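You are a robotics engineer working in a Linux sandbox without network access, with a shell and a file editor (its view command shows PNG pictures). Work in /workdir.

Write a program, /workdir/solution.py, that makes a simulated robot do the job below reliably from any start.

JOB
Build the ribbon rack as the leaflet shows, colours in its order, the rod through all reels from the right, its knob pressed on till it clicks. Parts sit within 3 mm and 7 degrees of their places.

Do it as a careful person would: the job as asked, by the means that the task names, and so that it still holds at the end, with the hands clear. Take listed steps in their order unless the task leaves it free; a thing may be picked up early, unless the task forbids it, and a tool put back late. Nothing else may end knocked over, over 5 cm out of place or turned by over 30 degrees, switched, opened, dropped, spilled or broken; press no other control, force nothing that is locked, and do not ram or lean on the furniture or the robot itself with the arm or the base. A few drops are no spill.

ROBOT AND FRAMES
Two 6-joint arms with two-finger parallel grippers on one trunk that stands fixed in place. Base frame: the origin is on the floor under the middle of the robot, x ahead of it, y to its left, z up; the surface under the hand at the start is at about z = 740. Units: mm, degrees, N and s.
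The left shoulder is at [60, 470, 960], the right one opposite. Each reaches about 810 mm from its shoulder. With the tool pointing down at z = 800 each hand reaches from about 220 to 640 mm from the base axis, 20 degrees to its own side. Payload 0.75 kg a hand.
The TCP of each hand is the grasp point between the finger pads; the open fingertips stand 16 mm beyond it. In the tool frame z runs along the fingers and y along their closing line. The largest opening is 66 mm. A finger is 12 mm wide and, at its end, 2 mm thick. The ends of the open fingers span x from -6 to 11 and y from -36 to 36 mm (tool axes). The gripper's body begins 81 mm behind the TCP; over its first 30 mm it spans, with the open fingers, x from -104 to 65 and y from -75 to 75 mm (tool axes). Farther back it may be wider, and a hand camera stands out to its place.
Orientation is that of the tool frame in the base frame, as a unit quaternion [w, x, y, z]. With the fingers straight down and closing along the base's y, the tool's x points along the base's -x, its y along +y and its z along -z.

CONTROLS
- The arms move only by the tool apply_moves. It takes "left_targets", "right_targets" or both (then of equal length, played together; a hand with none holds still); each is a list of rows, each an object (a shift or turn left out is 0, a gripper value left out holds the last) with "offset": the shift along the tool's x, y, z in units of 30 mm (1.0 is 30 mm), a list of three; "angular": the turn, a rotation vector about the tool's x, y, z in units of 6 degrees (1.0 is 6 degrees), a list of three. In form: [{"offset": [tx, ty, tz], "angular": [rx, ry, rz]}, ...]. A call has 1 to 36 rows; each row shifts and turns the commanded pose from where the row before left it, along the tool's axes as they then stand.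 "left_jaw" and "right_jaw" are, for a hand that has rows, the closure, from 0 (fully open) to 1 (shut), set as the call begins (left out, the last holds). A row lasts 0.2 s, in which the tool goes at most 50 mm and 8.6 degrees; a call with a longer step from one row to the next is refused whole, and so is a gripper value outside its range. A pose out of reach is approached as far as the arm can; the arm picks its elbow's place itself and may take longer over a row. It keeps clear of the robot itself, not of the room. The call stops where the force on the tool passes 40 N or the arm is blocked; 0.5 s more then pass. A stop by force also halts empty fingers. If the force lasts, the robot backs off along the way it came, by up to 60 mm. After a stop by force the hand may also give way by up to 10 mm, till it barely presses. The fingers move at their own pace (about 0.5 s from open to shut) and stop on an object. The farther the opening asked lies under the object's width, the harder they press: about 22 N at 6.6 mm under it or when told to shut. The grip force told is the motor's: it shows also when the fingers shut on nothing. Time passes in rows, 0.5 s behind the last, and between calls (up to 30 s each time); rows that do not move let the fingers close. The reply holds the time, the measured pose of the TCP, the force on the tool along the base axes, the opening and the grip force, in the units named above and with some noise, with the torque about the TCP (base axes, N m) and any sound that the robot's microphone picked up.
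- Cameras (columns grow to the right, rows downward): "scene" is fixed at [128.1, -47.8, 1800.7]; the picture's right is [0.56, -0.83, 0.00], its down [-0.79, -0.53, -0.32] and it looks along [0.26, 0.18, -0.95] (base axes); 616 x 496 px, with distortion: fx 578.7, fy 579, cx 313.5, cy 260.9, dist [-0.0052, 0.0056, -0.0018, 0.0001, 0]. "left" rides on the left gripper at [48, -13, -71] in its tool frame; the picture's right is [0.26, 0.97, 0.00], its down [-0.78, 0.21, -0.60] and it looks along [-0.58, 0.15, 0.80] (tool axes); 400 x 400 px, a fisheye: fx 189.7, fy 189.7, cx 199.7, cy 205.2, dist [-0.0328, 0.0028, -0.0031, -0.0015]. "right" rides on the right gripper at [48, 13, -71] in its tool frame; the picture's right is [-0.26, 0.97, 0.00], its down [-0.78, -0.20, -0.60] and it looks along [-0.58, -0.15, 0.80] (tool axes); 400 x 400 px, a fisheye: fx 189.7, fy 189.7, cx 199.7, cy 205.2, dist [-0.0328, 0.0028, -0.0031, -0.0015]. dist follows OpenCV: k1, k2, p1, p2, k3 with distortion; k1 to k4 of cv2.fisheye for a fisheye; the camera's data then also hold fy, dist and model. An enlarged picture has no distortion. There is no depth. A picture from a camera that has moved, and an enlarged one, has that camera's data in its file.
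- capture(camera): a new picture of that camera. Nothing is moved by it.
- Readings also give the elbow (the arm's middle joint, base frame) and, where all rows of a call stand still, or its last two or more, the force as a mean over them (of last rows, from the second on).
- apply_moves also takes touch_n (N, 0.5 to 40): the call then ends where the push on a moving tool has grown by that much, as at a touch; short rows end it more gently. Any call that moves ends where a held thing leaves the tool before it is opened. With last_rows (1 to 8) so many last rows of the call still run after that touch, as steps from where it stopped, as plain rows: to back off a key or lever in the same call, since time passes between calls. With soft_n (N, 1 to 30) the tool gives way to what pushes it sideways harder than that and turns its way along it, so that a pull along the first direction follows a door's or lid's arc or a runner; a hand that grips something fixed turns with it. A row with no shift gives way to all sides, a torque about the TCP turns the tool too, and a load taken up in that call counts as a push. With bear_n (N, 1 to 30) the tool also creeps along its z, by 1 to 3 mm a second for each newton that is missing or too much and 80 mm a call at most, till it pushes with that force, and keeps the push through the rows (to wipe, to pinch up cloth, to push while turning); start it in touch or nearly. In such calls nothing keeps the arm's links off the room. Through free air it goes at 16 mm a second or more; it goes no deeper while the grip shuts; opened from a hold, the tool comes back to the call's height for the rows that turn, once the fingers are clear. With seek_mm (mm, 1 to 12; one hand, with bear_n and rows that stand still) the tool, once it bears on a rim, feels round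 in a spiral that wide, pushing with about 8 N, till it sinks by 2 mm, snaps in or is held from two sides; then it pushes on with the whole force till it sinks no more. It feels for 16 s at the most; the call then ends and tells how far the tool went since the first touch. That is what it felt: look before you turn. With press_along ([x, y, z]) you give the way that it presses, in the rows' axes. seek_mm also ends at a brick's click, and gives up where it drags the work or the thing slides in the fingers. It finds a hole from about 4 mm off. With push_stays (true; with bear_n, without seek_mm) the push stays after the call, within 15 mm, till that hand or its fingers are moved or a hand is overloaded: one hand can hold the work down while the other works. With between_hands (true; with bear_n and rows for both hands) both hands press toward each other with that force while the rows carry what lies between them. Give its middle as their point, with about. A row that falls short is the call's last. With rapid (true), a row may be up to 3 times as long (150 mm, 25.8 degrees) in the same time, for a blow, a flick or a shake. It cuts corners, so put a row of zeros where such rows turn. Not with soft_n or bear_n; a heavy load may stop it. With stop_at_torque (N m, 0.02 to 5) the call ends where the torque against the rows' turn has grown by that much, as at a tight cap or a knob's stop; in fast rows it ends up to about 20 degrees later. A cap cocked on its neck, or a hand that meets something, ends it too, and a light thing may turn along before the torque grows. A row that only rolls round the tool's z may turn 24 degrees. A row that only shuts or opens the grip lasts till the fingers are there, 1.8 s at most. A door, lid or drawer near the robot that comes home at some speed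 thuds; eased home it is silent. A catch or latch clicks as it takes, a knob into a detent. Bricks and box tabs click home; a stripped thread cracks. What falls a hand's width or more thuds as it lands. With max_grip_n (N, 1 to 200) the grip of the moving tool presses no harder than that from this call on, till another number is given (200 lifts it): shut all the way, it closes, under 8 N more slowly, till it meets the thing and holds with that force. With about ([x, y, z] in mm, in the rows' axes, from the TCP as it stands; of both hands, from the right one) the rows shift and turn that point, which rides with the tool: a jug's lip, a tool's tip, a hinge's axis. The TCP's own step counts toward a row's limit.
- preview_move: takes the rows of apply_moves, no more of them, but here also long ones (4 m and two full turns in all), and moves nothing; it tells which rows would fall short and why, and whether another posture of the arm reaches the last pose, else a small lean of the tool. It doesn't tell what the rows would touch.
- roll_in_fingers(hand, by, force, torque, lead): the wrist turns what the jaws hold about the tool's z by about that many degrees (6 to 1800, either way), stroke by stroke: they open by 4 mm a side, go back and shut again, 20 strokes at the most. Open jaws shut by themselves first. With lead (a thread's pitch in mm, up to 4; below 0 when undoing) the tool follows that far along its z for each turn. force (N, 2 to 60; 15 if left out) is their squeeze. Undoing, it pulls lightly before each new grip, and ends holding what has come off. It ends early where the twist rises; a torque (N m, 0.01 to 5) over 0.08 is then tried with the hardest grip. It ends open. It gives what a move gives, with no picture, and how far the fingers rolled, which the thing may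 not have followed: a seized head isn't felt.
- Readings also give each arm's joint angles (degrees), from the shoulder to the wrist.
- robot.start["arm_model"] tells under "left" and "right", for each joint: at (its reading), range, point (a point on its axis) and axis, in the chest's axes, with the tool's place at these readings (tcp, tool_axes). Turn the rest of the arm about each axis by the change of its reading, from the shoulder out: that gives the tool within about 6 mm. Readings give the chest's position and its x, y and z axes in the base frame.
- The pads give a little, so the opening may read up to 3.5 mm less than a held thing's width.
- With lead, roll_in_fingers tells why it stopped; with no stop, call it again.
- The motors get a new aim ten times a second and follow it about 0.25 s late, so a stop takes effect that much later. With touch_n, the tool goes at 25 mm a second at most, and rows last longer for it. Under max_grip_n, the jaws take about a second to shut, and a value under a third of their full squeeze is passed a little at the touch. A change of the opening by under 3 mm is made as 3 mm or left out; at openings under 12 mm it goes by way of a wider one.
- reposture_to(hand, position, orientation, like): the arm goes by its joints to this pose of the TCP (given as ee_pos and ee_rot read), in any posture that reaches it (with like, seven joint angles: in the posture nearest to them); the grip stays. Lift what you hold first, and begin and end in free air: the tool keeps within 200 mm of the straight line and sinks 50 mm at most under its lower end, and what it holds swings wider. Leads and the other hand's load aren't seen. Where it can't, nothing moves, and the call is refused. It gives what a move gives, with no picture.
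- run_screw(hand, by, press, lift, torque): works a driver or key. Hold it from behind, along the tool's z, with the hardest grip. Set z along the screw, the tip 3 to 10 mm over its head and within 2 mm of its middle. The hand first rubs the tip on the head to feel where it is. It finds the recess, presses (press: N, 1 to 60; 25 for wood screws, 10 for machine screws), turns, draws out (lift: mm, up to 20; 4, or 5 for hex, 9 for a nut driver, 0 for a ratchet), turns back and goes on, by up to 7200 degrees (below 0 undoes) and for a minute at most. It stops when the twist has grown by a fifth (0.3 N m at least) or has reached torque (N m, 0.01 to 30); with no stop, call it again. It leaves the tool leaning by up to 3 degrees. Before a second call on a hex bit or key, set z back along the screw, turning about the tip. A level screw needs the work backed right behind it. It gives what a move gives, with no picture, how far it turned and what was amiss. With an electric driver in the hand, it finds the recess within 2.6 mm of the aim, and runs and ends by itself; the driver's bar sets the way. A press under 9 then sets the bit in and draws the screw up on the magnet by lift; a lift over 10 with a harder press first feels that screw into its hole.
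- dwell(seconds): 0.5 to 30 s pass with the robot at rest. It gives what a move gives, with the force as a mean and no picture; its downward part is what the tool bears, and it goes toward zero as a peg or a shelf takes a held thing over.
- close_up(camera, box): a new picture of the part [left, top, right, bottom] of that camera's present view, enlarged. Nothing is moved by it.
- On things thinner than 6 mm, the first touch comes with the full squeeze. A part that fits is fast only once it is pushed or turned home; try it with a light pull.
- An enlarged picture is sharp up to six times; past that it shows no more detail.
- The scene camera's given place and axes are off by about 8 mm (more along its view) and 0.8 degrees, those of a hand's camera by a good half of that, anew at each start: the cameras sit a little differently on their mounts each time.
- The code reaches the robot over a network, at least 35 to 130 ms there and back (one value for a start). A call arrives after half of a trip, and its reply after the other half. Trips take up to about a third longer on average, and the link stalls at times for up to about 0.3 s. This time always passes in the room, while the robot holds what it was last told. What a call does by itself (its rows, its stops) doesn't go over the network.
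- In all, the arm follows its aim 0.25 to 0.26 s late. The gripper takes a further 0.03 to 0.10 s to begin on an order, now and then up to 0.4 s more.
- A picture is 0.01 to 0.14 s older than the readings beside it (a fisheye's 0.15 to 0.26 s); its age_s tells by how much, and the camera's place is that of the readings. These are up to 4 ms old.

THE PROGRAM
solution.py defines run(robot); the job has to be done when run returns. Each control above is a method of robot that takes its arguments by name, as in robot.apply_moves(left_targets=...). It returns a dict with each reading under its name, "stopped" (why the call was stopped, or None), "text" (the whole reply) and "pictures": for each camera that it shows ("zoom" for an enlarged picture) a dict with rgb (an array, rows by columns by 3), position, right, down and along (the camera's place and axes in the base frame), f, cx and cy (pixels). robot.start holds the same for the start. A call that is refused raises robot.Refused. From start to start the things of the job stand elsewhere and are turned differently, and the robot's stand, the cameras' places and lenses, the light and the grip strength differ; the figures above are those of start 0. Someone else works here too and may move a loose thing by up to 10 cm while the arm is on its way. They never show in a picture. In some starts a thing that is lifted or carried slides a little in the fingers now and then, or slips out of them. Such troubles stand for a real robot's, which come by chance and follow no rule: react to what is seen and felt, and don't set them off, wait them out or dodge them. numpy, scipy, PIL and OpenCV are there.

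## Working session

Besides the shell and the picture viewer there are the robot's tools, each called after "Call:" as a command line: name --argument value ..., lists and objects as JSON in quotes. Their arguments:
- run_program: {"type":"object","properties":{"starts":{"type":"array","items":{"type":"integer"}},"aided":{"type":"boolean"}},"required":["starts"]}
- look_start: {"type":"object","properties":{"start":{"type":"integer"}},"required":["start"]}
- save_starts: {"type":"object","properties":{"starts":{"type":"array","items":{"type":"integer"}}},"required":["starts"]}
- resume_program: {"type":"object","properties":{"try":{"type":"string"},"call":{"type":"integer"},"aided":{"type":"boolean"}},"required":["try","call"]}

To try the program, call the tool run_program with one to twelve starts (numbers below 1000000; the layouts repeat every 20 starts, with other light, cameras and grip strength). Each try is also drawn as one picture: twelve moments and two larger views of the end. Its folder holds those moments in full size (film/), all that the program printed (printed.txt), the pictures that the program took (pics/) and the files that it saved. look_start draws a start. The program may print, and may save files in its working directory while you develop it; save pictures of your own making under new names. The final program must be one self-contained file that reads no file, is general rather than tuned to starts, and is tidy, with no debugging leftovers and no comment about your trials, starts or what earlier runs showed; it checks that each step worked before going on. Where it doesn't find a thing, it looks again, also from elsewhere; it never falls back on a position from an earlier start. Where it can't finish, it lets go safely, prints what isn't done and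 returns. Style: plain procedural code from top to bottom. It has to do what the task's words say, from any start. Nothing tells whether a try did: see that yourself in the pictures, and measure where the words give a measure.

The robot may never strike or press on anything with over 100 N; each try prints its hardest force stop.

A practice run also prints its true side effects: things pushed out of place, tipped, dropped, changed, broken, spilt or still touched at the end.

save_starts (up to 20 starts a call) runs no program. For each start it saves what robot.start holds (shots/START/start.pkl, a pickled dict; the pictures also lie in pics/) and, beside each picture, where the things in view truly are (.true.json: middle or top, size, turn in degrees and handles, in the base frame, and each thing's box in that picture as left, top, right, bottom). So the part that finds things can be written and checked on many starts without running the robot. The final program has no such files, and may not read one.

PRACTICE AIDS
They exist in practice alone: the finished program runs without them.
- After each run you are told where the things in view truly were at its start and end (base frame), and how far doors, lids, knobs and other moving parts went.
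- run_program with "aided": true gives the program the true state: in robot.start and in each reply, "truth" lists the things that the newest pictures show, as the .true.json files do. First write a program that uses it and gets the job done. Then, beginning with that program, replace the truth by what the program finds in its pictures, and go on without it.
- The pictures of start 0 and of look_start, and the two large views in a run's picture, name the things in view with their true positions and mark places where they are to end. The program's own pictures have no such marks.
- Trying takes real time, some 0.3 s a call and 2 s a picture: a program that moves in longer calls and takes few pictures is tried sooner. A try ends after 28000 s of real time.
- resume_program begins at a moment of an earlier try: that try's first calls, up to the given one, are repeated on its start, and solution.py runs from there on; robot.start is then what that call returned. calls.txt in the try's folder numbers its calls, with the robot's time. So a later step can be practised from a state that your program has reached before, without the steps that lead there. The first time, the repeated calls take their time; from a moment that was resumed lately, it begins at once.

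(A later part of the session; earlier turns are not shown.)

```bash
cd /workdir/dev; cat src/site.py src/main.py src/debug.py
```

```text
# ---------------------------------------------------------------- a place to build in

RACK_WORK = {
    "left": [grip_at((80, 0, 120), 90, 33), grip_at((-80, 0, 120), 90, 33), grip_at((-110, ROD_Y, 80), 180, -50)] + [
        shift(x, ROD_Y, 122) @ turn(EX, 15) @ grip_at((0, 0, 0), 0, tilt) for x, tilt in ((62, 15), (0, 10), (-62, 0))],
    "right": [grip_at((95, ROD_Y, 80), 180, 25), grip_at((300, ROD_Y, 80), 180, 25), grip_at((0, NOTCH_Y, 120), 180, 20)]}


def flat_pose(x, y, yaw):
    return shift(x, y, TABLE) @ turn(EZ, yaw)


def choose_site(w):
    """A pose for the base where both hands can work on it, clear of the small parts if that can be had."""
    now = where(w, "base")
    grid = np.array([(now[0, 3], now[1, 3], yaw_of(now))] + [
        (x, y, yaw) for x in range(290, 500, 10) for y in range(-140, 150, 10) for yaw in range(-135, -65, 5)])
    c, s = np.cos(np.radians(grid[:, 2:])), np.sin(np.radians(grid[:, 2:]))

    def placed(points):
        points = np.asarray(points, float)
        return np.stack([grid[:, :1] + c * points[:, 0] - s * points[:, 1],
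                         grid[:, 1:2] + s * points[:, 0] + c * points[:, 1], TABLE + points[:, 2] + 0 * c], axis=2)

    def distance(name, xs, ys):
        points = apply(where(w, name), body_of(name)["skin"][::3])
        dx, dy = points[:, 0] - grid[:, :1], points[:, 1] - grid[:, 1:2]
        x, y = c * dx + s * dy, c * dy - s * dx
        return np.maximum(np.maximum(xs[0] - x, x - xs[1]), np.maximum(ys[0] - y, y - ys[1])).min(axis=1)

    room = np.min([ARM_REACH - np.linalg.norm(placed([apply(T, -HAND * EZ) for T in poses]) - SHOULDER[hand], axis=2).max(axis=1)
                   for hand, poses in RACK_WORK.items()], axis=0)
    free = np.min([distance(name, (-100, 100), (-58, 58)) for name in ("stand", "cradle", "rest", "rod", "leaflet")], axis=0)
    loose = {name: distance(name, (-100, 100), (-58, 58)) < 20 for name in ("knob", "bar")}
    inside = map_at(w["table"], placed(level_frame((-100, 100), (-58, 58), 0))).min(axis=1)
    lever = np.abs((grid[:, :2] - SHOULDER["left"][:2]) * np.hstack([s, -c])).sum(axis=1)
    score = np.minimum(free, 30) - 5 * np.maximum(14 - free, 0) - 10 * loose["knob"] - 14 * loose["bar"]
    score -= 30 * (inside == 0) + 0.15 * np.maximum(lever - 480, 0) + 0.01 * np.linalg.norm(grid[:, :2] - now[:2, 3], axis=1)
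    score[0] += 10 + 10 * loose["knob"][0] + 14 * loose["bar"][0]
    worth, best = lambda room: np.minimum(room, 28) - 3 * np.maximum(12 - room, 0), (-np.inf, None)
    for k in np.argsort(-score - worth(room)):
        if score[k] + worth(room[k]) < best[0]:
            break
        work = [(hand, flat_pose(*grid[k]) @ T) for hand, poses in RACK_WORK.items() for T in poses]
        left = min(room_at(hand, T) for hand, T in work)
        if left > 0 and score[k] + worth(left) > best[0] and all(gap(gripper(T, 42), ROBOT, 11) > 10 for _, T in work):
            best = (score[k] + worth(left), k)
    if best[1] is None:
        raise Trouble("there is no place for the base")
    return flat_pose(*grid[best[1]]) if best[1] else None


def remaining(T, site):
    return np.linalg.norm(T[:2, 3] - site[:2, 3]) + abs(wrap(yaw_of(T) - yaw_of(site)))


def base_way(w, hand, grip, site, others):
    """The poses through which a grip slides the base as near to its site as it can."""
    now = where(w, "base")
    start, end = np.array([*now[:2, 3], yaw_of(now)]), np.array([*site[:2, 3], yaw_of(site)])
    end[2] = start[2] + wrap(end[2] - start[2])
    spins = (0, -360 * np.sign(end[2] - start[2])) if abs(end[2] - start[2]) > 120 else (0,)
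    asides = sorted(((dx, dy) for dx in (0, -30, 30, -60, 60) for dy in (0, -35, 35, -70, -105)), key=np.linalg.norm)
    ways = [[end]] + [[(*end[:2] + aside, start[2]), (*end[:2] + aside, end[2] + spin), end + (0, 0, spin)]
                      for aside in asides for spin in spins]
    near, best = min(12, gap([(BODIES["base"], now)], others) - 1), [now]
    for way in ways:
        stops, poses = np.array([start] + way), []
        for a, b in zip(stops, stops[1:]):
            n = int(max(np.linalg.norm(b[:2] - a[:2]) / 10, abs(b[2] - a[2]) / 5)) + 1
            poses += [flat_pose(*(a + (b - a) * k / n)) for k in range(1, n + 1)]
        for k, T in enumerate(poses):
            if room_at(hand, T @ grip) < 4 or gap([(BODIES["base"], T)] + gripper(T @ grip, 42), others, 13) < near:
                break
            if remaining(T, site) < remaining(best[-1], site):
                best = poses[:k + 1]
        if remaining(best[-1], site) < 1:
            break
    return best


def plan_base_move(w, site, but=()):
    """How far from the site the base is left, the hand, its grip across a pair of ribs, and the way."""
    now, others, plans = where(w, "base"), standing(w, ("base",) + but), []
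    for x in (0, 31, -31, 62, -62):
        for tilt in (10, 20, 0, -10, 30, -20, 38, -30):
            for hand in SIDE:
                for yaw in (0, 180):
                    height = BASE_TOP + 5.2 * abs(np.sin(np.radians(tilt)))
                    grip = shift(x, ROD_Y, height) @ tool_turn(yaw, tilt) @ shift(-PINCH[0], 0, -16)
                    if min(room_at(hand, raised(now @ grip, z)) for z in (0, 45)) > 8 and gap(gripper(now @ grip, 58), others) > 10:
                        poses = base_way(w, hand, grip, site, others)
                        plans.append((remaining(poses[-1], site), hand, grip, poses))
                        if plans[-1][0] < 1:
                            return plans[-1]
        if len(plans) > 5:
            break
    return min(plans, key=lambda plan: plan[0], default=(np.inf, None, None, None))


def slide_base(w, hand, grip, poses):
    """The base is too heavy to be carried far out, so the hand only takes some of its weight."""
    grasp(w, hand, "base", raised(grip, -0.5), (3, 2, 1))
    grip = inv(w["value"]["base"])
    follow(w, hand, [raised(T, 8) @ grip for T in [where(w, "base")] + poses + poses[-1:]])
    check_grip(w, hand)
    move(w, hand, [poses[-1] @ grip], 30)
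    release(w, hand)
    T = where(w, "base")
    T = flat_pose(*T[:2, 3], yaw_of(T))
    hang(w, "base", None, T, upright_spread(T, 4, 0.3, 0.1, 3))
    move(w, hand, [lifted(hand, where(w, hand), 70)], 100, 66)
    expect(w, hand, corners_of(w, "base"), ["base"], 0.12)


def lay_base(w):
    """Brings the base to where both hands reach it, with its front towards the robot."""
    for _ in range(10):
        site = choose_site(w)
        if site is None:
            return
        far = remaining(where(w, "base"), site)
        left, hand, grip, poses = plan_base_move(w, site)
        if left > max(far / 3, 10):
            left, hand, grip, poses = plan_base_move(w, site, ("knob", "bar"))
        if left > far - 5:
            raise Trouble("no hand can bring the base within reach")
        swept = [(BODIES["base"], T) for T in poses[::3] + [poses[-1], site]]
        in_way = [name for name in SEAT if w["parent"][name] in SIDE]
        in_way += [name for name in ("knob", "bar") if gap([(body_of(name), where(w, name))], swept) < 10]
        if in_way:
            shift_part(w, in_way[0], swept)
        elif ready(w, hand):
            slide_base(w, hand, grip, poses)
    raise Trouble("the base did not get to its place")


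# ---------------------------------------------------------------- the job

def look_over(w):
    """Looks at the finished rack, says what is not in its place, and takes both hands away."""
    base = where(w, "base")
    ready(w, "right")
    watch(w, "right", apply(base, (0, 0, 50)), base[:3, :3] @ [0, 0.5, -1], distances=(170, 200))
    rattle(w)
    names = [name for name in SEAT if name != "rod"]
    seen = look(w, "right", apply(base, box_corners((-110, 105), (-58, 58), (0, 84))), ["base"] + names)[1:]
    for name, shown in zip(names, seen):
        off = np.linalg.norm(apply(between(w, "base", name) - SEAT[name], body_of(name)["centre"]))
        if shown and off > 3:
            print("The %s seems to sit %.1f mm from its place." % (name, off))
    park(w, "right")


def back_off(w, hand):
    """Frees a hand from whatever it was doing when a step failed."""
    anchor(w, hand)
    check_grip(w, hand)
    name = held(w, hand)
    if name == "base":
        release(w, hand)
        lost(w, name)
    elif name == "rod" and threaded(w):
        if rod_tip(w)[0] > -88:
            pull_rod(w)
        else:
            release(w, hand, "base")
    elif name == "knob" and np.linalg.norm((between(w, "base", name) - SEAT[name])[:3, 3]) < 20:
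        move(w, hand, [carrying(w, hand, where(w, name) @ shift(-22))], 20)
    if where(w, hand)[2, 3] < TABLE + 140:
        goal = drawn_in(hand, above(where(w, hand), 50))
        move(w, hand, [goal if room_at(hand, goal) > 0 else lifted(hand, where(w, hand), 50)], 40,
             None if held(w, hand) else opening(w, hand) + 10)


def regroup(w):
    """Backs both hands off and finds what is lost. A base that is still empty may be put right again."""
    for hand in SIDE:
        back_off(w, hand)
    while w["lost"]:
        find(w, w["lost"][0])
        w["lost"].pop(0)
    if "table" in w and "base" not in w["parent"].values():
        lay_base(w)


def lay_aside(w, hand):
    if held(w, hand):
        put_down(w, hand, plan_shift(w, held(w, hand), standing(w), lambda T: True)[3])


STEPS = ([("finding the parts", survey), ("laying the base", lay_base)]
         + [("setting in the " + name, seat_plate, name) for name in ("end 1", "end 0", *("divider %d" % k for k in range(4)))]
         + [("setting in the " + name, seat_reel, name) for name in REELS]
         + [("threading the rod", thread_rod, "rod"), ("pressing the knob on", press_knob, "knob"),
            ("centring the rod", centre_rod), ("laying the bar", lay_bar, "bar"), ("looking the rack over", look_over)])


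def run(robot):
    w, steps = new_world(robot), list(STEPS)
    for _ in range(20):
        try:
            regroup(w)
            while steps:
                _, step, *names = steps[0]
                step(w, *names)
                steps.pop(0)
            print("The rack is built.")
            return
        except (Trouble, robot.Refused) as trouble:
            print("Trouble while %s: %s" % (steps[0][0], trouble))
    for hand in SIDE:
        for action in (back_off, lay_aside, park):
            try:
                action(w, hand)
            except (Trouble, robot.Refused) as trouble:
                print("Trouble while letting go:", trouble)
    print("Not done: " + ", ".join(step[0] for step in steps) + ".")


# ======== DEV ONLY
import pickle, time as _time
from PIL import Image as _Image
np.set_printoptions(precision=2,suppress=True,linewidth=200)
_LOG=open('log.txt','w'); _N=[0]; _CALLS=[]; _SHOT={}; _QUIET=[0]
def dbg(*a):
    print('[%d]'%_N[0],*a,file=_LOG,flush=True)
class _Wrap:
    def __init__(s,r): s._r=r; s.start=r.start; s.Refused=r.Refused
    def __getattr__(s,n):
        def f(**k):
            try: r=getattr(s._r,n)(**k)
            except s.Refused as e:
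                dbg('REFUSED',n,e); _CALLS.append((n,k,str(e))); raise
            _N[0]+=1
            _CALLS.append((n,k,{a:({c:{x:y for x,y in p.items() if x!='rgb'} for c,p in b.items()} if a=='pictures' else b) for a,b in r.items()}))
            if r.get('stopped'): dbg('STOPPED',r['stopped'])
            extra=[l for l in r['text'].split('\n') if 'click' in l or not l.startswith(('time','left','right','chest','stopped')) and 'of its own' not in l and l!='taken']
            if extra: dbg('TEXT',extra)
            return r
        return f
def _draw(w,camera,view,name,fit,shape=None):
    key=id(view)
    if key not in _SHOT:
        _SHOT.clear() if len(_SHOT)>6 else None
        _SHOT[key]=(view,'ov_%04d_%s_%d.jpg'%(_N[0],camera[0],len(_SHOT)),cv2.resize(view['rgb'],None,fx=1.5,fy=1.5,interpolation=cv2.INTER_CUBIC),[])
    _,fn,im,names=_SHOT[key]
    shape=shape or (finger_shape(opening(w,name)) if name in SIDE else shape_of(name))
    col=[(0,255,0),(0,255,255),(255,255,0),(255,0,255)][len(names)%4]; names.append(name)
    pts=visible_edges(view,shape,fit['pose'],screens(w,camera,name))[0]
    for u in project(view,apply(fit['pose'],pts)) if len(pts) else []:
        cv2.circle(im,(int(((u[0]+.5)*1.5-.5)*16),int(((u[1]+.5)*1.5-.5)*16)),11,col,-1,cv2.LINE_AA,4)
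    cv2.putText(im,'%d %s %.2f'%(_N[0],name,fit['match']),(4,14*len(names)),0,.45,col,1,cv2.LINE_AA)
    _Image.fromarray(im).save(fn,quality=88)
_match=match
def match(w,camera,views,name,*a,**k):
    t=_time.time()
    fit=_match(w,camera,views,name,*a,**k)
    if fit is None: dbg('  match',camera,name,None)
    else:
        dbg('  match',camera,name,'n',fit['count'],'m %.2f odd %.1f'%(fit['match'],fit['odd']),'chg',fit['change']*[1,1,1,57.3,57.3,57.3],'sd',np.sqrt(np.diag(np.linalg.inv(np.linalg.inv(fit['spread'])+fit['info'])))*[1,1,1,57.3,57.3,57.3],'%.1fs'%(_time.time()-t))
        if not _QUIET[0]:
            for v in views: _draw(w,camera,v,name,fit,*a[:1])
    return fit
_best_fit=best_fit; _observe=observe
def best_fit(*a,**k):
    _QUIET[0]=1
    try: return _best_fit(*a,**k)
    finally: _QUIET[0]=0
def observe(*a,**k):
    _QUIET[0]=0
    return _observe(*a,**k)
_likely=likely_poses
def likely_poses(*a):
    t=_time.time(); r=_likely(*a); dbg('  likely',len(a[4]),[(round(float(s),2),T[:3,3].round().tolist(),round(yaw_of(T))) for s,T in sorted(r,key=lambda o:-o[0])[:3]],'%.1fs'%(_time.time()-t)); return r
_find=find
def find(w,name,*a,**k):
    dbg('FIND',name); r=_find(w,name,*a,**k); T=where(w,name); dbg('FOUND',name,r[0],T[:3,3].round(1),'yaw %.1f'%yaw_of(T),'up',T[2,:3]); return r
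_settle=settle
def settle(w,hand,goal,frame,limits,point=PINCH,*a,**k):
    n=_N[0]; o0=miss(w,hand,goal,point); R=frame[:3,:3].T
    ok=_settle(w,hand,goal,frame,limits,point,*a,**k); o=miss(w,hand,goal,point)
    dbg('  settle',hand,ok,_N[0]-n,'from',R@o0[0],R@np.degrees(o0[1]),'to',R@o[0],R@np.degrees(o[1]))
    return ok
_travel=travel
def travel(w,hand,goal,*a,**k):
    t=_time.time(); _travel(w,hand,goal,*a,**k); o=miss(w,hand,goal,PINCH)
    dbg('  travel',hand,'at',where(w,hand)[:3,3].round(1),'miss',o[0],np.degrees(o[1]),'room %.0f'%room_at(hand,goal),'w',opening(w,hand),'%.1fs'%(_time.time()-t))
_set_jaw=set_jaw
def set_jaw(w,hand,width):
    _set_jaw(w,hand,width); dbg('  jaw',hand,width,opening(w,hand),w['reply'][hand+'_grip_force'])
_DEG=np.array([1,1,1,57.3,57.3,57.3])
_see_work=see_work
def see_work(w,hand,*a,**k):
    _see_work(w,hand,*a,**k); n=held(w,hand); dbg('  WORK',n,six(inv(SEAT[n])@between(w,'base',n))*_DEG)
_check_seat=check_seat
def check_seat(w,hand,name,*a,**k):
    r=_check_seat(w,hand,name,*a,**k); dbg('  SEAT',name,six(r)*_DEG); return r
_move=move
def move(w,hand,goals,*a,**k):
    _move(w,hand,goals,*a,**k); o=miss(w,hand,goals[-1],PINCH)
    dbg('  move',hand,'at',where(w,hand)[:3,3].round(1),'miss',o[0],np.degrees(o[1]),'F',w['reply'][hand+'_force'],'w',opening(w,hand))
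_squeeze=squeeze
def squeeze(w,pushes,bias):
    r=_squeeze(w,pushes,bias); dbg('  press %.0f'%np.linalg.norm(pushes['left'][1]),r,'knob',(between(w,'base','knob')-SEAT['knob'])[:3,3],'rod',(between(w,'base','rod')-SEAT['rod'])[:3,3],w['reply']['left_mean force'],w['reply']['right_mean force']); return r
_centre_rod=centre_rod
def centre_rod(w):
    _centre_rod(w); dbg('  CENTRED',{n:round(float((between(w,'base',n)-SEAT[n])[0,3]),1) for n in list(SEAT)[:13]})
def save_world(w):
    pickle.dump({k:v for k,v in w.items() if k not in ('robot','reply')},open('w_%d.pkl'%_N[0],'wb'))
def load_world(robot):
    """resume: /workdir/dev/resume.txt lists run folders; the one whose saved time fits is taken"""
    import glob
    best=None
    for line in open('/workdir/dev/resume.txt').read().split('\n'):
        if line.strip():
            run,n=line.split(); w=pickle.load(open('/workdir/runs/%s/w_%s.pkl'%(run,n),'rb'))
            d=sum(np.linalg.norm(w['read'][h][:3,3]-robot.start[h+'_ee_pos']) for h in SIDE)
            if best is None or d<best[0]: best=(d,w,int(n),run)
    d,w,n,run=best; _N[0]=n; w['robot']=robot; take_reply(w,robot.start); dbg('RESUMED',run,n,d)
    return w
_print=print
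def print(*a,**k):
    if 'file' in k: return _print(*a,**k)
    dbg('PRINT',*a); _print('[%d]'%_N[0],*[str(x)[:130] for x in a])
def _stepwrap(d,f):
    def g(w,*a):
        dbg('STEP',d); w['todo']=d; save_world(w); return f(w,*a)
    return g
STEPS[:]=[(d,_stepwrap(d,globals()[f.__name__]),*a) for d,f,*a in STEPS]
_regroup=regroup
def regroup(w):
    dbg('REGROUP'); save_world(w); _regroup(w)
_easiest=easiest
def easiest(hand,name,T,grip,others):
    return _easiest(hand,name,T,grip,others)
_grasp=grasp
def grasp(w,hand,name,grip,limits=(1.5,1.2,1.5),twin=np.eye(4)):
    T=where(w,name)@twin@grip
    dbg('GRASP',hand,name,'ease %.1f'%ease(hand,T,span(name,grip)[1],standing(w,(name,))),'z',T[:3,2],'y',T[:3,1]); _grasp(w,hand,name,grip,limits,twin)
_plan_shift=plan_shift
def plan_shift(w,name,*a):
    t=_time.time(); r=_plan_shift(w,name,*a); dbg('SHIFT',name,r[0],'to',r[3][:3,3],'up',r[3][2,:3],'tool z',(r[3]@r[1])[:3,2],'%.1fs'%(_time.time()-t)); return r
_choose_site=choose_site
def choose_site(w):
    r=_choose_site(w); T=where(w,'base'); dbg('SITE',None if r is None else (r[:2,3],yaw_of(r)),'now',T[:2,3],yaw_of(T)); return r
_run=run
def run(robot):
    r=_Wrap(robot)
    try: _run(r)
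    except Exception:
        import traceback; dbg(traceback.format_exc()); raise
    finally: dbg('END'); _print('calls',_N[0]); pickle.dump(dict(start=robot.start,calls=_CALLS),open('calls.pkl','wb'))
```

```bash
cd /workdir/dev; cat src/steps.py
```

```text
# ---------------------------------------------------------------- putting the parts in

def in_rack(w, hand, T):
    """The tool pose at which the part in a hand has the pose T in the rack."""
    return carrying(w, hand, where(w, "base") @ T)


def take(w, name, goals, limits=(1.5, 1.2, 1.5)):
    """Lifts a part with the grip that suits it best where it lies and in one of its poses in the rack.
    A part that lies awkwardly is turned first."""
    hand, grips = fitting_grips(name)
    if held(w, hand) == name and min(np.linalg.norm(six(w["value"][name] @ grip) * np.repeat([1, 40], 3)) for grip in grips) < 20:
        return
    for _ in range(4):
        if w["parent"][name] not in SIDE:
            ready(w, hand)
            others, options = standing(w, (name,)), []
            for k, grip in enumerate(grips):
                taking, twin = easiest(hand, name, where(w, name), grip, others)
                placing = max(ease(hand, where(w, "base") @ T @ grip, span(name, grip)[1], others) for T in goals)
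                if taking > (-10 if w["parent"][name] else 2):
                    options.append((min(taking, placing) - 0.05 * k, grip, twin))
            if options:
                _, grip, twin = max(options, key=lambda option: option[0])
                anchor(w, hand)
                grasp(w, hand, name, grip, limits, twin)
                move(w, hand, [raised(where(w, hand), 30)], 40)
                check_grip(w, hand)
                return
        shift_part(w, name)
    raise Trouble("the %s hand cannot get at the %s" % (hand, name))


def rolled(w, hand, seat, rise):
    """The seat of the round part in a hand, rolled so that the hand comes from above, as far as it can reach."""
    def worth(T):
        _, back, down = (T @ inv(w["value"][held(w, hand)]))[:3, 2] * [1, 1, -1]
        return min(room_at(hand, raised(in_rack(w, hand, T), rise)), 15) - 20 * abs(np.arctan2(back, down))

    return max((seat @ turn(EX, a) for a in range(-180, 180, 4)), key=worth)


def see_work(w, hand, corners, names=(), camera=None):
    """Looks at a part of the rack, and at how the part in the hand stands to it."""
    check_grip(w, hand)
    name, camera = held(w, hand), camera or hand
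    view = snap(w, camera, apply(where(w, "base"), corners))
    if not observe(w, camera, [view], "base"):
        raise lost(w, "base")
    see_held(w, camera, view, name)
    for other in names:
        observe(w, camera, [view], other)


def line_up(w, hand, T, point, limits, degrees=1.2):
    """Brings a point of the part in a hand to where it is when the part has the pose T in the rack."""
    return settle(w, hand, in_rack(w, hand, T), where(w, "base"), limits, apply(w["value"][held(w, hand)], point), degrees)


def check_seat(w, hand, name, spread, corners):
    """Looks at a part that was let go, and returns how it stands to its seat."""
    jostle(w, "base")
    hang(w, name, "base", w["value"][name], spread)
    expect(w, hand, apply(where(w, "base"), corners), ["base", name])
    return inv(SEAT[name]) @ w["value"][name]


def seat_plate(w, name):
    """Sets an end or a divider in its slot: the front corner goes in first and finds the slot's end."""
    hand, seat = "left", SEAT[name]
    half, lean = (46, 4) if kind_of(name) == "end" else (30, 6)
    corner, foot = -half * EY, np.array([-half * EY, half * EY])
    region = box_corners(seat[0, 3] + np.array([-45, 45]), (-58, 50), (0, 75))

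    def leaning(back, depth, degrees=lean):
        return seat @ shift(0, back - half, BASE_TOP - SLOT_FLOOR - depth) @ turn(EX, degrees) @ shift(y=half)

    take(w, name, [leaning(3, 0)], (2, 1, 2))
    travel(w, hand, in_rack(w, hand, leaning(3, -30)))
    for _ in range(4):
        see_work(w, hand, region)
        move(w, hand, [in_rack(w, hand, leaning(3, -6))], 40)
        see_work(w, hand, region)
        line_up(w, hand, leaning(3, -5), corner, (0.6, 1.5, 3))
        move(w, hand, [in_rack(w, hand, T) for T in (
            leaning(3, 5), leaning(-1.5, 5.5), leaning(-1, 8, 0), leaning(0, 11.5, 0))], 20)
        jostle(w, "base")
        loosen(w, name, 3 * slip_of(w, name))
        see_work(w, hand, region)
        if apply(between(w, "base", name), foot)[:, 2].max() < SLOT_FLOOR + 4.5:
            break
        move(w, hand, [raised(where(w, hand), 25)], 40)
    else:
        raise Trouble("the %s does not go into its slot" % name)
    release(w, hand, "base")
    move(w, hand, [raised(where(w, hand), 40), drawn_in(hand, where(w, "base") @ shift(20, 0, 45) @ between(w, "base", hand))])
    w["value"][name] = seat
    off = check_seat(w, hand, name, spread_of([0.3, 0.7, 2], [3, 1.5, 0.4]), region)
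    if apply(off, foot)[:, 2].max() > 2.5:
        raise Trouble("the %s is not down in its slot" % name)


def seat_reel(w, name):
    """Lowers a reel, held across its width, between its two plates."""
    hand, seat = "left", SEAT[name]
    x = seat[0, 3]
    plates = [n for n in SEAT if kind_of(n) in ("end", "divider") and abs(SEAT[n][0, 3] - x) < 20]
    region = box_corners((x - 45, x + 45), (-58, 58), (0, 110))
    take(w, name, [seat @ turn(EX, a) for a in range(-20, 21, 10)], (1.5, 1, 1.5))
    seat = rolled(w, hand, seat, 85)
    travel(w, hand, in_rack(w, hand, raised(seat, 85)))
    for _ in range(4):
        see_work(w, hand, region, plates)
        move(w, hand, [in_rack(w, hand, raised(seat, 70))], 40)
        see_work(w, hand, region, plates)
        faces = [apply(w["value"][n], [body_of(n)["half"][0] * np.sign(x - SEAT[n][0, 3]), 0, 73])[0] for n in plates]
        midway = shift(np.mean(faces) - x) @ seat
        line_up(w, hand, raised(midway, 69), -29 * seat[2, :3], (0.6, 2, 4))
        move(w, hand, [in_rack(w, hand, raised(midway, 50))], 25)
        see_work(w, hand, region)
        if between(w, "base", name)[2, 3] < REEL_Z + 55:
            break
        move(w, hand, [raised(where(w, hand), 22)], 40)
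    else:
        raise Trouble("the %s does not go between its plates" % name)
    move(w, hand, [in_rack(w, hand, raised(seat, 25))], 30)
    move(w, hand, [in_rack(w, hand, raised(seat, -0.5))], 30)
    release(w, hand, "base")
    move(w, hand, [where(w, hand) @ shift(z=-15), lifted(hand, where(w, hand) @ shift(z=-15), 45)])
    w["value"][name] = SEAT[name]
    off = check_seat(w, hand, name, spread_of([1, 1.5, 2], [0.01, 1.5, 1.5]), region)
    if np.any(np.array([abs(off[0, 3]), abs(off[1, 3]), off[2, 3]]) > (4, 3, 3)):
        raise Trouble("the %s does not sit on its ribs" % name)


def rattle(w):
    """Allows for the rack having been touched: the ends lean in their slots, and the base slides."""
    jostle(w, "base")
    for name in ("end 0", "end 1"):
        loosen(w, name, spread_of([0.2, 0.2, 0.1], [0.05, 2, 0.1]))


ROD_TIP = -ROD_LENGTH * EX


def rod_tip(w):
    return apply(between(w, "base", "rod"), ROD_TIP)


def threaded(w):
    """Whether the rod's tip is in the rack or through it."""
    x, y, z = rod_tip(w)
    return -125 < x < 92 and np.hypot(y - ROD_Y, z - ROD_Z) < 14 and between(w, "base", "rod")[0, 0] > 0.9


def hold_rod(w):
    """Takes hold of the head of the rod, which is in the rack."""
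    if held(w, "right") != "rod":
        ready(w, "right")
        grip = GRIPS["rod"][0]
        grasp(w, "right", "rod", grip, twin=easiest("right", "rod", where(w, "rod"), grip, standing(w, ("rod",)))[1])


def pull_rod(w):
    """Draws the rod straight out of the rack."""
    hold_rod(w)
    move(w, "right", [carrying(w, "right", where(w, "rod") @ shift(112 - rod_tip(w)[0]))], 25)
    jostle(w, "base", 6, 2)


def thread_rod(w, name):
    """Holds the rod by its head and feeds it through the rack from the right, a bay at a time."""
    hand = "right"
    if threaded(w):
        pull_rod(w)
    take(w, name, [SEAT[name] @ turn(EX, a) for a in (0, 15, -15)])
    seat = rolled(w, hand, SEAT[name], 0)

    def tip_at(x, dy=0.0, dz=0.0):
        return shift(x + ROD_LENGTH - seat[0, 3], dy, dz) @ seat

    def see_tip():
        rattle(w)
        see_work(w, hand, box_corners((0, rod_tip(w)[0] + 150), (-58, 58), (0, 84)), ["end 1"], "left")
        if rod_tip(w)[0] > 60:
            look(w, hand, apply(where(w, "base"), box_corners((84, 150), (-30, 58), (0, 84))), ["end 1", name])

    travel(w, hand, in_rack(w, hand, tip_at(115, 0, 10)))
    base = where(w, "base")
    watch(w, "left", apply(base, (80, ROD_Y, ROD_Z)), base[:3, :3] @ [0.1, 1, -0.7], gripper(in_rack(w, hand, seat), 42))
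    see_tip()
    for _ in range(5):
        move(w, hand, [in_rack(w, hand, tip_at(92))], 30)
        see_tip()
        line_up(w, hand, tip_at(91), ROD_TIP, (3, 1, 1), 0.8)
        move(w, hand, [in_rack(w, hand, tip_at(72, 0, 1))], 20)
        see_tip()
        if rod_tip(w)[0] < 78:
            break
    else:
        raise Trouble("the rod does not find the first hole")
    drift = np.zeros(2)
    for x in (56, 31, 0, -31, -62, -102):
        for aside in ((0, 0.5), (0, 2.5), (2, 1), (-2, 1), (0, -2)):
            move(w, hand, [in_rack(w, hand, tip_at(x, *(aside - drift)))], 20)
            jostle(w, "base", 3, 1)
            expect(w, "left", corners_of(w, "base"), ["base"])
            if rod_tip(w)[0] < x + 6:
                drift += 0.7 * ((between(w, "base", name) - seat)[1:3, 3] - aside)
                break
            move(w, hand, [in_rack(w, hand, tip_at(rod_tip(w)[0] + 10))], 20)
        else:
            raise Trouble("the rod does not get through")
    rattle(w)
    watch(w, "left", apply(base, (-95, ROD_Y, ROD_Z)), base[:3, :3] @ [0.3, 1, -0.7])
    see_work(w, hand, box_corners((-110, -30), (-58, 58), (0, 84)), ["end 0"], "left")
    if between(w, "base", name)[0, 3] > seat[0, 3] + 2.5:
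        raise Trouble("the rod is not home")


STIFFNESS = np.array([1.35, 4.3, 4.1, 1.15, 2.1, 0.2])
MOST_LEAD = np.radians(7.1)


def squeeze(w, pushes, bias):
    """One step of pressing: each hand is kept at a pose and leads it by as much as its force takes.
    Tells whether the arms could press harder."""
    aims, spare = {}, True
    for hand, (goal, force) in pushes.items():
        q = reading_for(w, hand, goal)
        T, points, axes = chain(hand, q)
        lead = np.radians(np.cross(axes, apply(T, PINCH) - points) @ force / 1000 / STIFFNESS)
        bias[hand] = bias[hand] + 0.5 * (q - w["joints"][hand])
        share = min(1, MOST_LEAD / np.abs(lead + bias[hand] + q - w["joints"][hand]).max())
        aims[hand] = [q + lead_of(hand, q)[0] + share * lead + bias[hand]] * 3
        spare = spare and share > 0.85
    try:
        command(w, aims)
    except Trouble:
        return False
    return spare


def press_knob(w, name):
    """Sets the knob on the rod's tip and presses it home against the right hand, which holds the rod's head."""
    hand = "left"
    region = box_corners((-130, -30), (-58, 58), (0, 84))
    if w["parent"][name] == "rod":
        return
    take(w, name, [SEAT[name] @ R for R in ROLLS])
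    hold_rod(w)
    seat = rolled(w, hand, SEAT[name], 20)
    travel(w, hand, in_rack(w, hand, shift(-35, 0, 15) @ seat))
    for x in (-26, -19):
        see_work(w, hand, region, ["end 0", "rod"])
        move(w, hand, [in_rack(w, hand, shift(x) @ seat)], 30)
    see_work(w, hand, region, ["end 0", "rod"])
    line_up(w, hand, shift(-19) @ seat, 10 * EX, (2.5, 0.9, 0.9))
    move(w, hand, [in_rack(w, hand, shift(-2) @ seat)], 15)
    rattle(w)
    see_work(w, hand, region, ["end 0"])
    axis, holding = where(w, "base")[:3, 0], where(w, "right")
    bias, w["clicked"] = {h: np.zeros(6) for h in SIDE}, False
    for force in range(2, 29, 2):
        along = between(w, "base", name)[0, 3] - seat[0, 3]
        pushes = {hand: (in_rack(w, hand, shift(along) @ seat), force * axis), "right": (holding, -force * axis)}
        if not squeeze(w, pushes, bias) or w["clicked"]:
            break
    if w["clicked"]:
        hang(w, name, "rod", inv(SEAT["rod"]) @ SEAT[name], spread_of([0.2, 0.5, 0.5], [0.01, 1, 1]))
    command(w, {h: led(w, h, [w["joints"][h]] * 3) for h in SIDE})
    if held(w, hand):
        raise Trouble("the knob does not click home")
    set_jaw(w, hand, SPANS[name][1])
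    move(w, hand, [where(w, hand) @ shift(z=-30)])


def centre_rod(w):
    """The rod drags the reels and tips the plates. It is run to the left stop, where all lie the same
    way, and then drawn back to the middle."""
    hold_rod(w)
    base = where(w, "base")
    region = apply(base, box_corners((-110, 100), (-58, 58), (0, 84)))
    watch(w, "left", apply(base, (-30, ROD_Y, ROD_Z)), base[:3, :3] @ [0.1, 1, -1.5])
    for x in (-3.5, 0.3, 0.3, None):
        jostle(w, "base", 2, 0.7)
        rattle(w)
        for name in REELS:
            hang(w, name, "base", SEAT[name], spread_of([2, 0.7, 0.7], [0.01, 1.5, 1.5]))
        loosen(w, "rod", slip_of(w, "rod"))
        if not all(look(w, "left", region, ["base", "knob", "end 0", "end 1"] + REELS)[:2]):
            raise Trouble("the camera does not show the knob on the rack")
        if x is not None:
            step = x + SEAT["knob"][0, 3] - between(w, "base", "knob")[0, 3]
            settle(w, "right", pose(step * base[:3, 0]) @ where(w, "right"), base, (0.6, 3, 3), degrees=3, tries=5)
    release(w, "right", "base")
    move(w, "right", [where(w, "right") @ shift(z=-30)])


def lay_bar(w, name):
    """Lays the guide bar in the notches of the two ends."""
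    hand = "right"
    region = box_corners((-100, 100), (-58, 20), (0, 100))
    seats = [SEAT[name] @ F for F in FLIPS]
    take(w, name, seats, (3, 1.2, 1.5))
    seat = max(seats, key=lambda T: room_at(hand, in_rack(w, hand, T)))
    travel(w, hand, in_rack(w, hand, raised(seat, 35)))
    for _ in range(4):
        see_work(w, hand, region, ["end 0", "end 1"])
        move(w, hand, [in_rack(w, hand, raised(seat, 18))], 30)
        see_work(w, hand, region, ["end 0", "end 1"])
        line_up(w, hand, raised(seat, 18), np.zeros(3), (0.8, 0.7, 3), 0.8)
        move(w, hand, [in_rack(w, hand, raised(seat, -1))], 20)
        see_work(w, hand, region)
        if apply(between(w, "base", name), [80 * EX, -80 * EX])[:, 2].max() < seat[2, 3] + 4:
            break
        move(w, hand, [raised(where(w, hand), 25)], 40)
    else:
        raise Trouble("the bar does not go into its notches")
    release(w, hand, "base")
    move(w, hand, [lifted(hand, where(w, hand), 50)])
    w["value"][name] = seat
    off = check_seat(w, hand, name, spread_of([2, 1, 2], [1, 1, 0.5]), region)
    if abs(off[0, 3]) > 2.2 or apply(off, [80 * EX, -80 * EX])[:, 2].max() > 3:
        raise Trouble("the bar does not lie in its place")
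```

```bash
cd /workdir/runs; ls -d 022*; for s in 13 14 4; do echo == $s; grep -n "PRINT\|STEP" 022_start$s/log.txt | cut -c1-150 | tail -42 | grep -v "setting in"; done; cat /workdir/dev/src/truth.py; cat /workdir/dev/build.sh; free -m
```

```text
022_start0
022_start1
022_start10
022_start13
022_start14
022_start2
022_start3
022_start4
022_start5
022_start6
022_start7
022_start9
== 13
2:[2] STEP finding the parts
79:[19] STEP laying the base
452:[252] STEP threading the rod
513:[295] STEP pressing the knob on
559:[326] STEP centring the rod
603:[340] STEP laying the bar
608:[344] PRINT Trouble while laying the bar: the bar is not where it was
646:[354] STEP laying the bar
654:[363] PRINT Trouble while laying the bar: the bar is not where it was
692:[373] STEP laying the bar
700:[381] PRINT Trouble while laying the bar: the bar is not where it was
738:[391] STEP laying the bar
769:[418] STEP looking the rack over
786:[421] PRINT The rack is built.
== 14
2:[2] STEP finding the parts
79:[19] STEP laying the base
566:[318] STEP threading the rod
618:[351] STEP pressing the knob on
662:[378] STEP centring the rod
706:[391] STEP laying the bar
717:[401] PRINT Trouble while laying the bar: stopped in row 5 (right hand): the held thing left the tool; the commanded pose is now the measured one
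719:[403] PRINT Trouble while laying the bar: the bar has slipped out of the fingers
757:[413] STEP laying the bar
835:[450] PRINT Trouble while laying the bar: the bar does not go into its notches
838:[453] STEP laying the bar
908:[480] PRINT Trouble while laying the bar: the bar does not go into its notches
911:[483] STEP laying the bar
981:[514] PRINT Trouble while laying the bar: the bar does not go into its notches
984:[517] STEP laying the bar
1024:[534] STEP looking the rack over
1040:[536] PRINT The knob seems to sit 17.4 mm from its place.
1041:[536] PRINT The bar seems to sit 5.8 mm from its place.
1043:[537] PRINT The rack is built.
== 4
527:[283] STEP threading the rod
579:[321] STEP pressing the knob on
624:[349] STEP centring the rod
668:[368] STEP laying the bar
700:[390] PRINT Trouble while laying the bar: the bar does not lie in its place
703:[393] STEP laying the bar
736:[421] PRINT Trouble while laying the bar: the bar does not lie in its place
738:[423] STEP laying the bar
771:[442] PRINT Trouble while laying the bar: the bar does not lie in its place
774:[445] STEP laying the bar
807:[464] PRINT Trouble while laying the bar: the bar does not lie in its place
810:[467] STEP laying the bar
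843:[493] PRINT Trouble while laying the bar: the bar does not lie in its place
845:[495] STEP laying the bar
878:[515] PRINT Trouble while laying the bar: the bar does not lie in its place
880:[517] STEP laying the bar
913:[537] PRINT Trouble while laying the bar: the bar does not lie in its place
916:[540] STEP laying the bar
949:[563] PRINT Trouble while laying the bar: the bar does not lie in its place
951:[565] STEP laying the bar
984:[586] PRINT Trouble while laying the bar: the bar does not lie in its place
987:[589] STEP laying the bar
1020:[606] PRINT Trouble while laying the bar: the bar does not lie in its place
1022:[608] STEP laying the bar
1055:[626] PRINT Trouble while laying the bar: the bar does not lie in its place
1057:[628] STEP laying the bar
1090:[651] PRINT Trouble while laying the bar: the bar does not lie in its place
1092:[653] STEP laying the bar
1125:[670] PRINT Trouble while laying the bar: the bar does not lie in its place
1127:[672] STEP laying the bar
1160:[691] PRINT Trouble while laying the bar: the bar does not lie in its place
1162:[693] STEP laying the bar
1195:[715] PRINT Trouble while laying the bar: the bar does not lie in its place
1197:[717] STEP laying the bar
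1230:[742] PRINT Trouble while laying the bar: the bar does not lie in its place
1232:[744] STEP laying the bar
1265:[770] PRINT Trouble while laying the bar: the bar does not lie in its place
1267:[772] STEP laying the bar
1300:[790] PRINT Trouble while laying the bar: the bar does not lie in its place
1302:[793] PRINT Not done: laying the bar, looking the rack over.


# ======== DEV ONLY: start from the truth
def init_truth(w,things,rest=None):
    tr={}
    for t in things: tr.setdefault(t['name'],[]).append(t)
    def put(name,T): hang(w,name,None,T,upright_spread(T,2,.2,.1,1))
    t=tr['ribbon rack base'][0]; put('base',flat_pose(*t['centre'][:2],t['yaw']))
    ends=sorted(tr['rack end'],key=lambda t:-t['centre'][1])
    S=flat_pose(*np.mean([t['centre'][:2] for t in ends],0),ends[0]['yaw']); put('stand',S)
    for n,x in zip(['end 0','divider 3','divider 2','divider 1','divider 0','end 1'],range(-100,101,40)):
        hang(w,n,'stand',shift(x,0,6),spread_of([.3,.7,.1],[.1,.4,.3]))
    R={c:np.array(tr[c+' satin reel'][0]['centre'],float) for c in RIBBONS}
    order=sorted(R,key=lambda c:-R[c][1]); d=R[order[-1]]-R[order[0]]
    put('cradle',flat_pose(*R[order[2]][:2],np.degrees(np.arctan2(d[1],d[0]))))
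    for k,c in enumerate(order): hang(w,'reel %d'%RIBBONS.index(c),'cradle',shift(54*k-108,0,38),spread_of([1,.4,.3],[.01,.5,1]))
    t=tr['rod knob'][0]; put('knob',shift(*t['centre'])@turn(EY,90))
    t=tr['reel rod'][0]; T=shift(*t['centre'])@turn(EZ,t['yaw']-90)@shift(83); put('rod',T)
    put('rest',T@shift(-70,-30,-20))
    t=tr['guide bar'][0]; put('bar',shift(*t['centre'])@turn(EZ,t['yaw']))
    w['colour']=dict(zip(REELS,RIBBONS))
    put('leaflet',flat_pose(700,50,-90))
    w['patch']=ConvexHull(np.vstack([corners_of(w,n)[:,:2] for n in w['things']])).equations
#!/bin/bash
cd /workdir/dev/src; F=""; for n in "$@"; do F="$F $n.py"; done
cat $F > /workdir/solution.py; python3 -m py_compile /workdir/solution.py; rm -rf /workdir/__pycache__
               total        used        free      shared  buff/cache   available
Mem:            3984         367        3555          13         292        3617
Swap:              0           0           0
```

```bash
cd /workdir/runs; awk '/STEP laying the bar/{f=1} f' 022_start13/log.txt | cut -c1-220 | head -70
```

```text
[340] STEP laying the bar
[341]   travel left at [ 214.   529.5 1059. ] miss [1.01 0.49 1.01] [-0.1  -0.2   0.13] room 76 w 65.5 3.6s
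[342] GRASP right bar ease 18.6 z [ 0.42 -0.01 -0.91] y [ 0.02  1.   -0.  ]
[343]   travel right at [320.6 -81.5 804.3] miss [ 0.35 -0.19  0.43] [ 0.    0.02 -0.18] room 84 w 25.2 4.3s
[344]   match right bar n 243 m 0.00 odd 0.2 chg [-0.06  0.61  0.    0.05 -0.02 -0.04] sd [1.25 0.54 1.11 0.36 0.36 0.35] 0.4s
[344] PRINT Trouble while laying the bar: the bar is not where it was
[344] REGROUP
[347]   move right at [319.3 -83.2 853.9] miss [ 0.69  0.41 -0.34] [-0.12 -0.07  0.08] F [-0.6, -0.6, -1.9] w 35.1
[347] FIND bar
[348]   travel right at [ 216.1 -529.4 1059.9] miss [-1.05 -0.58  0.14] [ 0.09 -0.12 -0.18] room 76 w 66.1 4.3s
[349]   match scene stand n 797 m 0.69 odd 5.9 chg [-0.39 -0.02  0.2   0.02  0.   -0.01] sd [0.22 0.21 0.46 0.13 0.12 0.1 ] 0.1s
[349]   match scene base n 330 m 0.51 odd 1.4 chg [-0.77  0.54  0.25  0.05  0.03 -0.03] sd [0.23 0.3  0.48 0.15 0.13 0.18] 0.0s
[349]   match scene rest n 402 m 0.69 odd 5.5 chg [-0.19  0.38  0.05  0.   -0.01  0.08] sd [0.13 0.22 0.56 0.15 0.14 0.12] 0.0s
[349]   likely 53 [(0.76, [355.0, -125.0, 746.0], 0), (0.73, [360.0, -130.0, 746.0], 178), (0.71, [365.0, -130.0, 746.0], 178)] 1.6s
[349]   likely 131 [(0.89, [345.0, -125.0, 772.0], -1), (0.87, [350.0, -125.0, 772.0], -1), (0.83, [345.0, -125.0, 772.0], 0)] 0.7s
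[350]   match scene bar n 411 m 0.81 odd 7.0 chg [-1.92 -1.1  14.74 -2.76 -6.45 -0.64] sd [1.84 0.04 3.93 0.36 0.69 0.04] 1.4s
[350]   match scene bar n 411 m 0.81 odd 6.8 chg [ 1.81  1.12 14.54  2.77  6.49 -0.64] sd [1.75 0.06 3.97 0.36 0.73 0.04] 0.5s
[350]   match scene bar n 319 m 0.80 odd 5.2 chg [-2.36 -1.8  13.14 -1.61 -2.3  -1.44] sd [1.67 0.07 4.16 0.41 0.71 0.04] 0.4s
[350]   match scene bar n 317 m 0.79 odd 4.8 chg [ 2.14  1.83 12.59  1.56  2.47 -1.44] sd [1.49 0.08 4.16 0.41 0.79 0.04] 0.3s
[350]   match scene bar n 317 m 0.77 odd 9.9 chg [ 8.37  2.18 18.39  1.44 -4.4  -1.62] sd [1.38 0.1  4.24 0.42 0.86 0.04] 0.3s
[350]   match scene bar n 317 m 0.77 odd 9.9 chg [-8.37 -2.18 18.38 -1.44  4.4  -1.62] sd [1.38 0.09 4.24 0.42 0.86 0.04] 0.3s
[350]   match scene bar n 411 m 0.73 odd 7.1 chg [ 1.32  1.24 15.59  2.88 -6.96  0.08] sd [0.42 0.04 4.6  0.38 2.03 0.04] 0.2s
[350]   match scene bar n 411 m 0.74 odd 10.5 chg [-1.21 -1.25 15.48 -2.89 14.79 -0.12] sd [0.43 0.04 4.59 0.37 2.04 0.04] 0.2s
[350]   match scene bar n 315 m 0.70 odd 0.5 chg [ 4.16 -1.66  0.18  0.09 -0.03  1.27] sd [0.22 0.05 0.57 0.14 0.16 0.04] 0.1s
[350]   match scene bar n 315 m 0.70 odd 0.6 chg [-4.17  1.66  0.18 -0.09  0.03  1.27] sd [0.22 0.05 0.57 0.14 0.16 0.04] 0.2s
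[350]   match scene bar n 317 m 0.78 odd 9.4 chg [  2.56   1.57  15.16   1.92 -11.45  -3.31] sd [1.31 0.08 4.3  0.42 0.93 0.04] 0.2s
[350]   match scene bar n 317 m 0.79 odd 8.7 chg [-3.43 -1.66 12.68 -1.78 13.8  -3.4 ] sd [1.51 0.09 4.36 0.42 0.84 0.04] 0.1s
[350]   match scene bar n 315 m 0.70 odd 1.3 chg [ 6.15 -2.66  0.18 -0.09  0.03  3.67] sd [0.22 0.05 0.57 0.14 0.16 0.04] 0.1s
[350]   match scene bar n 315 m 0.70 odd 1.3 chg [-6.15  2.66  0.19  0.09 -0.03  3.67] sd [0.22 0.05 0.57 0.14 0.16 0.04] 0.1s
[350]   match scene bar n 411 m 0.79 odd 19.4 chg [ -7.04   1.09  20.16   2.89 -16.91   4.96] sd [1.79 0.08 4.33 0.37 0.82 0.04] 0.1s
[350]   match scene bar n 318 m 0.77 odd 9.3 chg [ 4.82 -1.45 13.32 -1.6  11.32  4.98] sd [1.52 0.08 4.68 0.42 0.91 0.04] 0.1s
[350]   match scene bar n 317 m 0.77 odd 13.8 chg [28.67  1.37 19.19  4.28 -4.23  6.66] sd [1.42 0.09 4.29 0.42 0.85 0.04] 0.1s
[350]   match scene bar n 318 m 0.77 odd 13.7 chg [-27.27  -1.24  18.78  -4.46   6.13   6.64] sd [1.74 0.08 4.55 0.42 0.87 0.04] 0.1s
[350]   match scene bar n 315 m 0.70 odd 4.6 chg [-26.07  -1.02   0.19   0.1   -0.03   8.1 ] sd [0.22 0.05 0.58 0.14 0.16 0.04] 0.1s
[350]   match scene bar n 315 m 0.70 odd 4.5 chg [26.08  1.03  0.19 -0.09  0.03  8.1 ] sd [0.22 0.05 0.58 0.14 0.16 0.04] 0.1s
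[350]   match scene bar n 411 m 0.81 odd 7.0 chg [-1.92 -1.1  14.74 -2.76 -6.45 -0.64] sd [1.84 0.04 3.93 0.36 0.69 0.04] 0.1s
[351]   travel right at [ 255.4 -159.8  927.6] miss [-0.03  0.18 -0.87] [ 0.08  0.04 -0.11] room 75 w 66.1 6.1s
[352]   match right rest n 181 m 0.65 odd 4.1 chg [-0.18  0.06  1.12  0.22 -0.1   0.57] sd [0.19 0.42 0.65 0.21 0.22 0.12] 0.4s
[352]   match right bar n 312 m 0.12 odd 1.3 chg [ 1.11  0.04 -2.51 -0.   -0.59  0.17] sd [0.7  0.32 0.96 0.43 0.38 0.16] 0.1s
[353]   travel right at [ 386.9 -110.9  952.5] miss [ 1.8  -0.13 -0.7 ] [ 0.01 -0.18 -0.54] room 26 w 66.1 5.4s
[354]   match right rest n 359 m 0.63 odd 1.6 chg [-0.42  1.9  -0.42  0.07  0.12  0.27] sd [0.33 0.13 0.52 0.22 0.2  0.13] 0.6s
[354]   match right bar n 282 m 0.53 odd 48.1 chg [  9.53   1.56 -19.6   -0.14  -3.37  -0.44] sd [0.5  0.1  0.83 0.38 0.42 0.09] 0.1s
[354] FOUND bar scene [ 352.8 -127.   765.6] yaw -1.6 up [-0.12 -0.05  0.99]
[354] STEP laying the bar
[355] GRASP right bar ease 22.9 z [ 0.31 -0.05 -0.95] y [ 0.02  1.   -0.05]
[357]   travel right at [ 352.2 -125.8  825.5] miss [ 0.49  1.63 -1.02] [-0.28 -0.17 -0.27] room 95 w 25.2 6.3s
[358]   match right bar n 251 m 0.64 odd 17.1 chg [-0.54  0.42 -4.03 -1.1   0.81 -0.17] sd [1.07 0.05 0.7  0.34 0.37 0.06] 0.4s
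[359]   move right at [ 353.2 -127.2  779.7] miss [-0.25  1.01 -1.31] [ 0.02  0.02 -0.  ] F [0.6, -0.1, 2.2] w 25.2
[360]   match right bar n 254 m 0.41 odd 12.2 chg [ 0.94  0.47 -2.52  0.39  0.01 -0.43] sd [1.09 0.07 0.52 0.3  0.31 0.06] 0.4s
[362]   settle right True 2 from [0.62 1.23 4.03] [-0.22  0.05  0.46] to [ 0.08 -0.08 -1.43] [-0.55 -0.01  0.52]
[363]   jaw right 0 0.0 23.8
[363] PRINT Trouble while laying the bar: the bar is not where it was
[363] REGROUP
[366]   move right at [ 353.  -123.2  823.1] miss [0.85 0.46 3.29] [ 0.46 -0.21  0.37] F [0.2, -0.7, -2.4] w 9.9
[366] FIND bar
[367]   travel right at [ 215.6 -529.3 1058.1] miss [-0.53 -0.66  1.9 ] [ 0.03 -0.27  0.1 ] room 76 w 66.1 3.9s
[368]   match scene stand n 797 m 0.70 odd 4.4 chg [-0.33 -0.02  0.17  0.01  0.   -0.02] sd [0.22 0.21 0.45 0.13 0.12 0.1 ] 0.0s
[368]   match scene base n 335 m 0.51 odd 1.7 chg [ 0.02  0.31  0.23  0.03  0.03 -0.1 ] sd [0.2  0.25 0.46 0.15 0.13 0.16] 0.0s
[368]   match scene rest n 402 m 0.70 odd 4.4 chg [-0.2   0.31  0.06  0.   -0.02  0.06] sd [0.12 0.21 0.53 0.15 0.14 0.11] 0.0s
[368]   likely 53 [(0.79, [360.0, -130.0, 746.0], 178), (0.77, [355.0, -125.0, 746.0], 178), (0.76, [355.0, -125.0, 746.0], 0)] 3.2s
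[368]   likely 131 [(0.89, [345.0, -125.0, 772.0], -1), (0.87, [350.0, -125.0, 772.0], -1), (0.82, [350.0, -125.0, 772.0], 0)] 1.1s
[369]   match scene bar n 411 m 0.81 odd 7.0 chg [-2.32 -1.13 14.64 -2.8  -6.44 -0.69] sd [1.77 0.04 3.95 0.36 0.72 0.04] 0.9s
[369]   match scene bar n 411 m 0.80 odd 6.6 chg [ 1.6   1.14 14.58  2.81  5.71 -0.71] sd [1.8  0.06 3.97 0.36 0.72 0.04] 0.4s
[369]   match scene bar n 315 m 0.70 odd 0.5 chg [ 4.6  -1.58  0.16  0.09 -0.03  1.23] sd [0.21 0.05 0.55 0.14 0.16 0.04] 0.5s
[369]   match scene bar n 315 m 0.70 odd 0.5 chg [-4.59  1.58  0.16 -0.09  0.03  1.23] sd [0.21 0.05 0.55 0.14 0.16 0.04] 0.4s
[369]   match scene bar n 319 m 0.79 odd 6.6 chg [-2.24 -1.77 15.13 -1.76 -0.15 -1.54] sd [1.78 0.07 4.37 0.41 0.8  0.04] 0.3s
[369]   match scene bar n 318 m 0.80 odd 5.0 chg [ 2.7   1.84 12.89  1.63  2.35 -1.48] sd [1.64 0.08 4.16 0.41 0.73 0.04] 0.2s
[369]   match scene bar n 411 m 0.73 odd 7.4 chg [12.3   1.21 17.89  2.96 -9.67 -0.02] sd [0.75 0.07 4.35 0.38 2.93 0.06] 0.2s
[369]   match scene bar n 411 m 0.74 odd 10.8 chg [-1.75 -1.26 15.87 -2.93 15.02 -0.15] sd [0.51 0.04 4.6  0.37 2.04 0.04] 0.1s
[369]   match scene bar n 317 m 0.77 odd 10.1 chg [ 8.82  2.22 18.49  1.47 -4.42 -1.67] sd [1.4  0.09 4.24 0.42 0.84 0.04] 0.1s
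```

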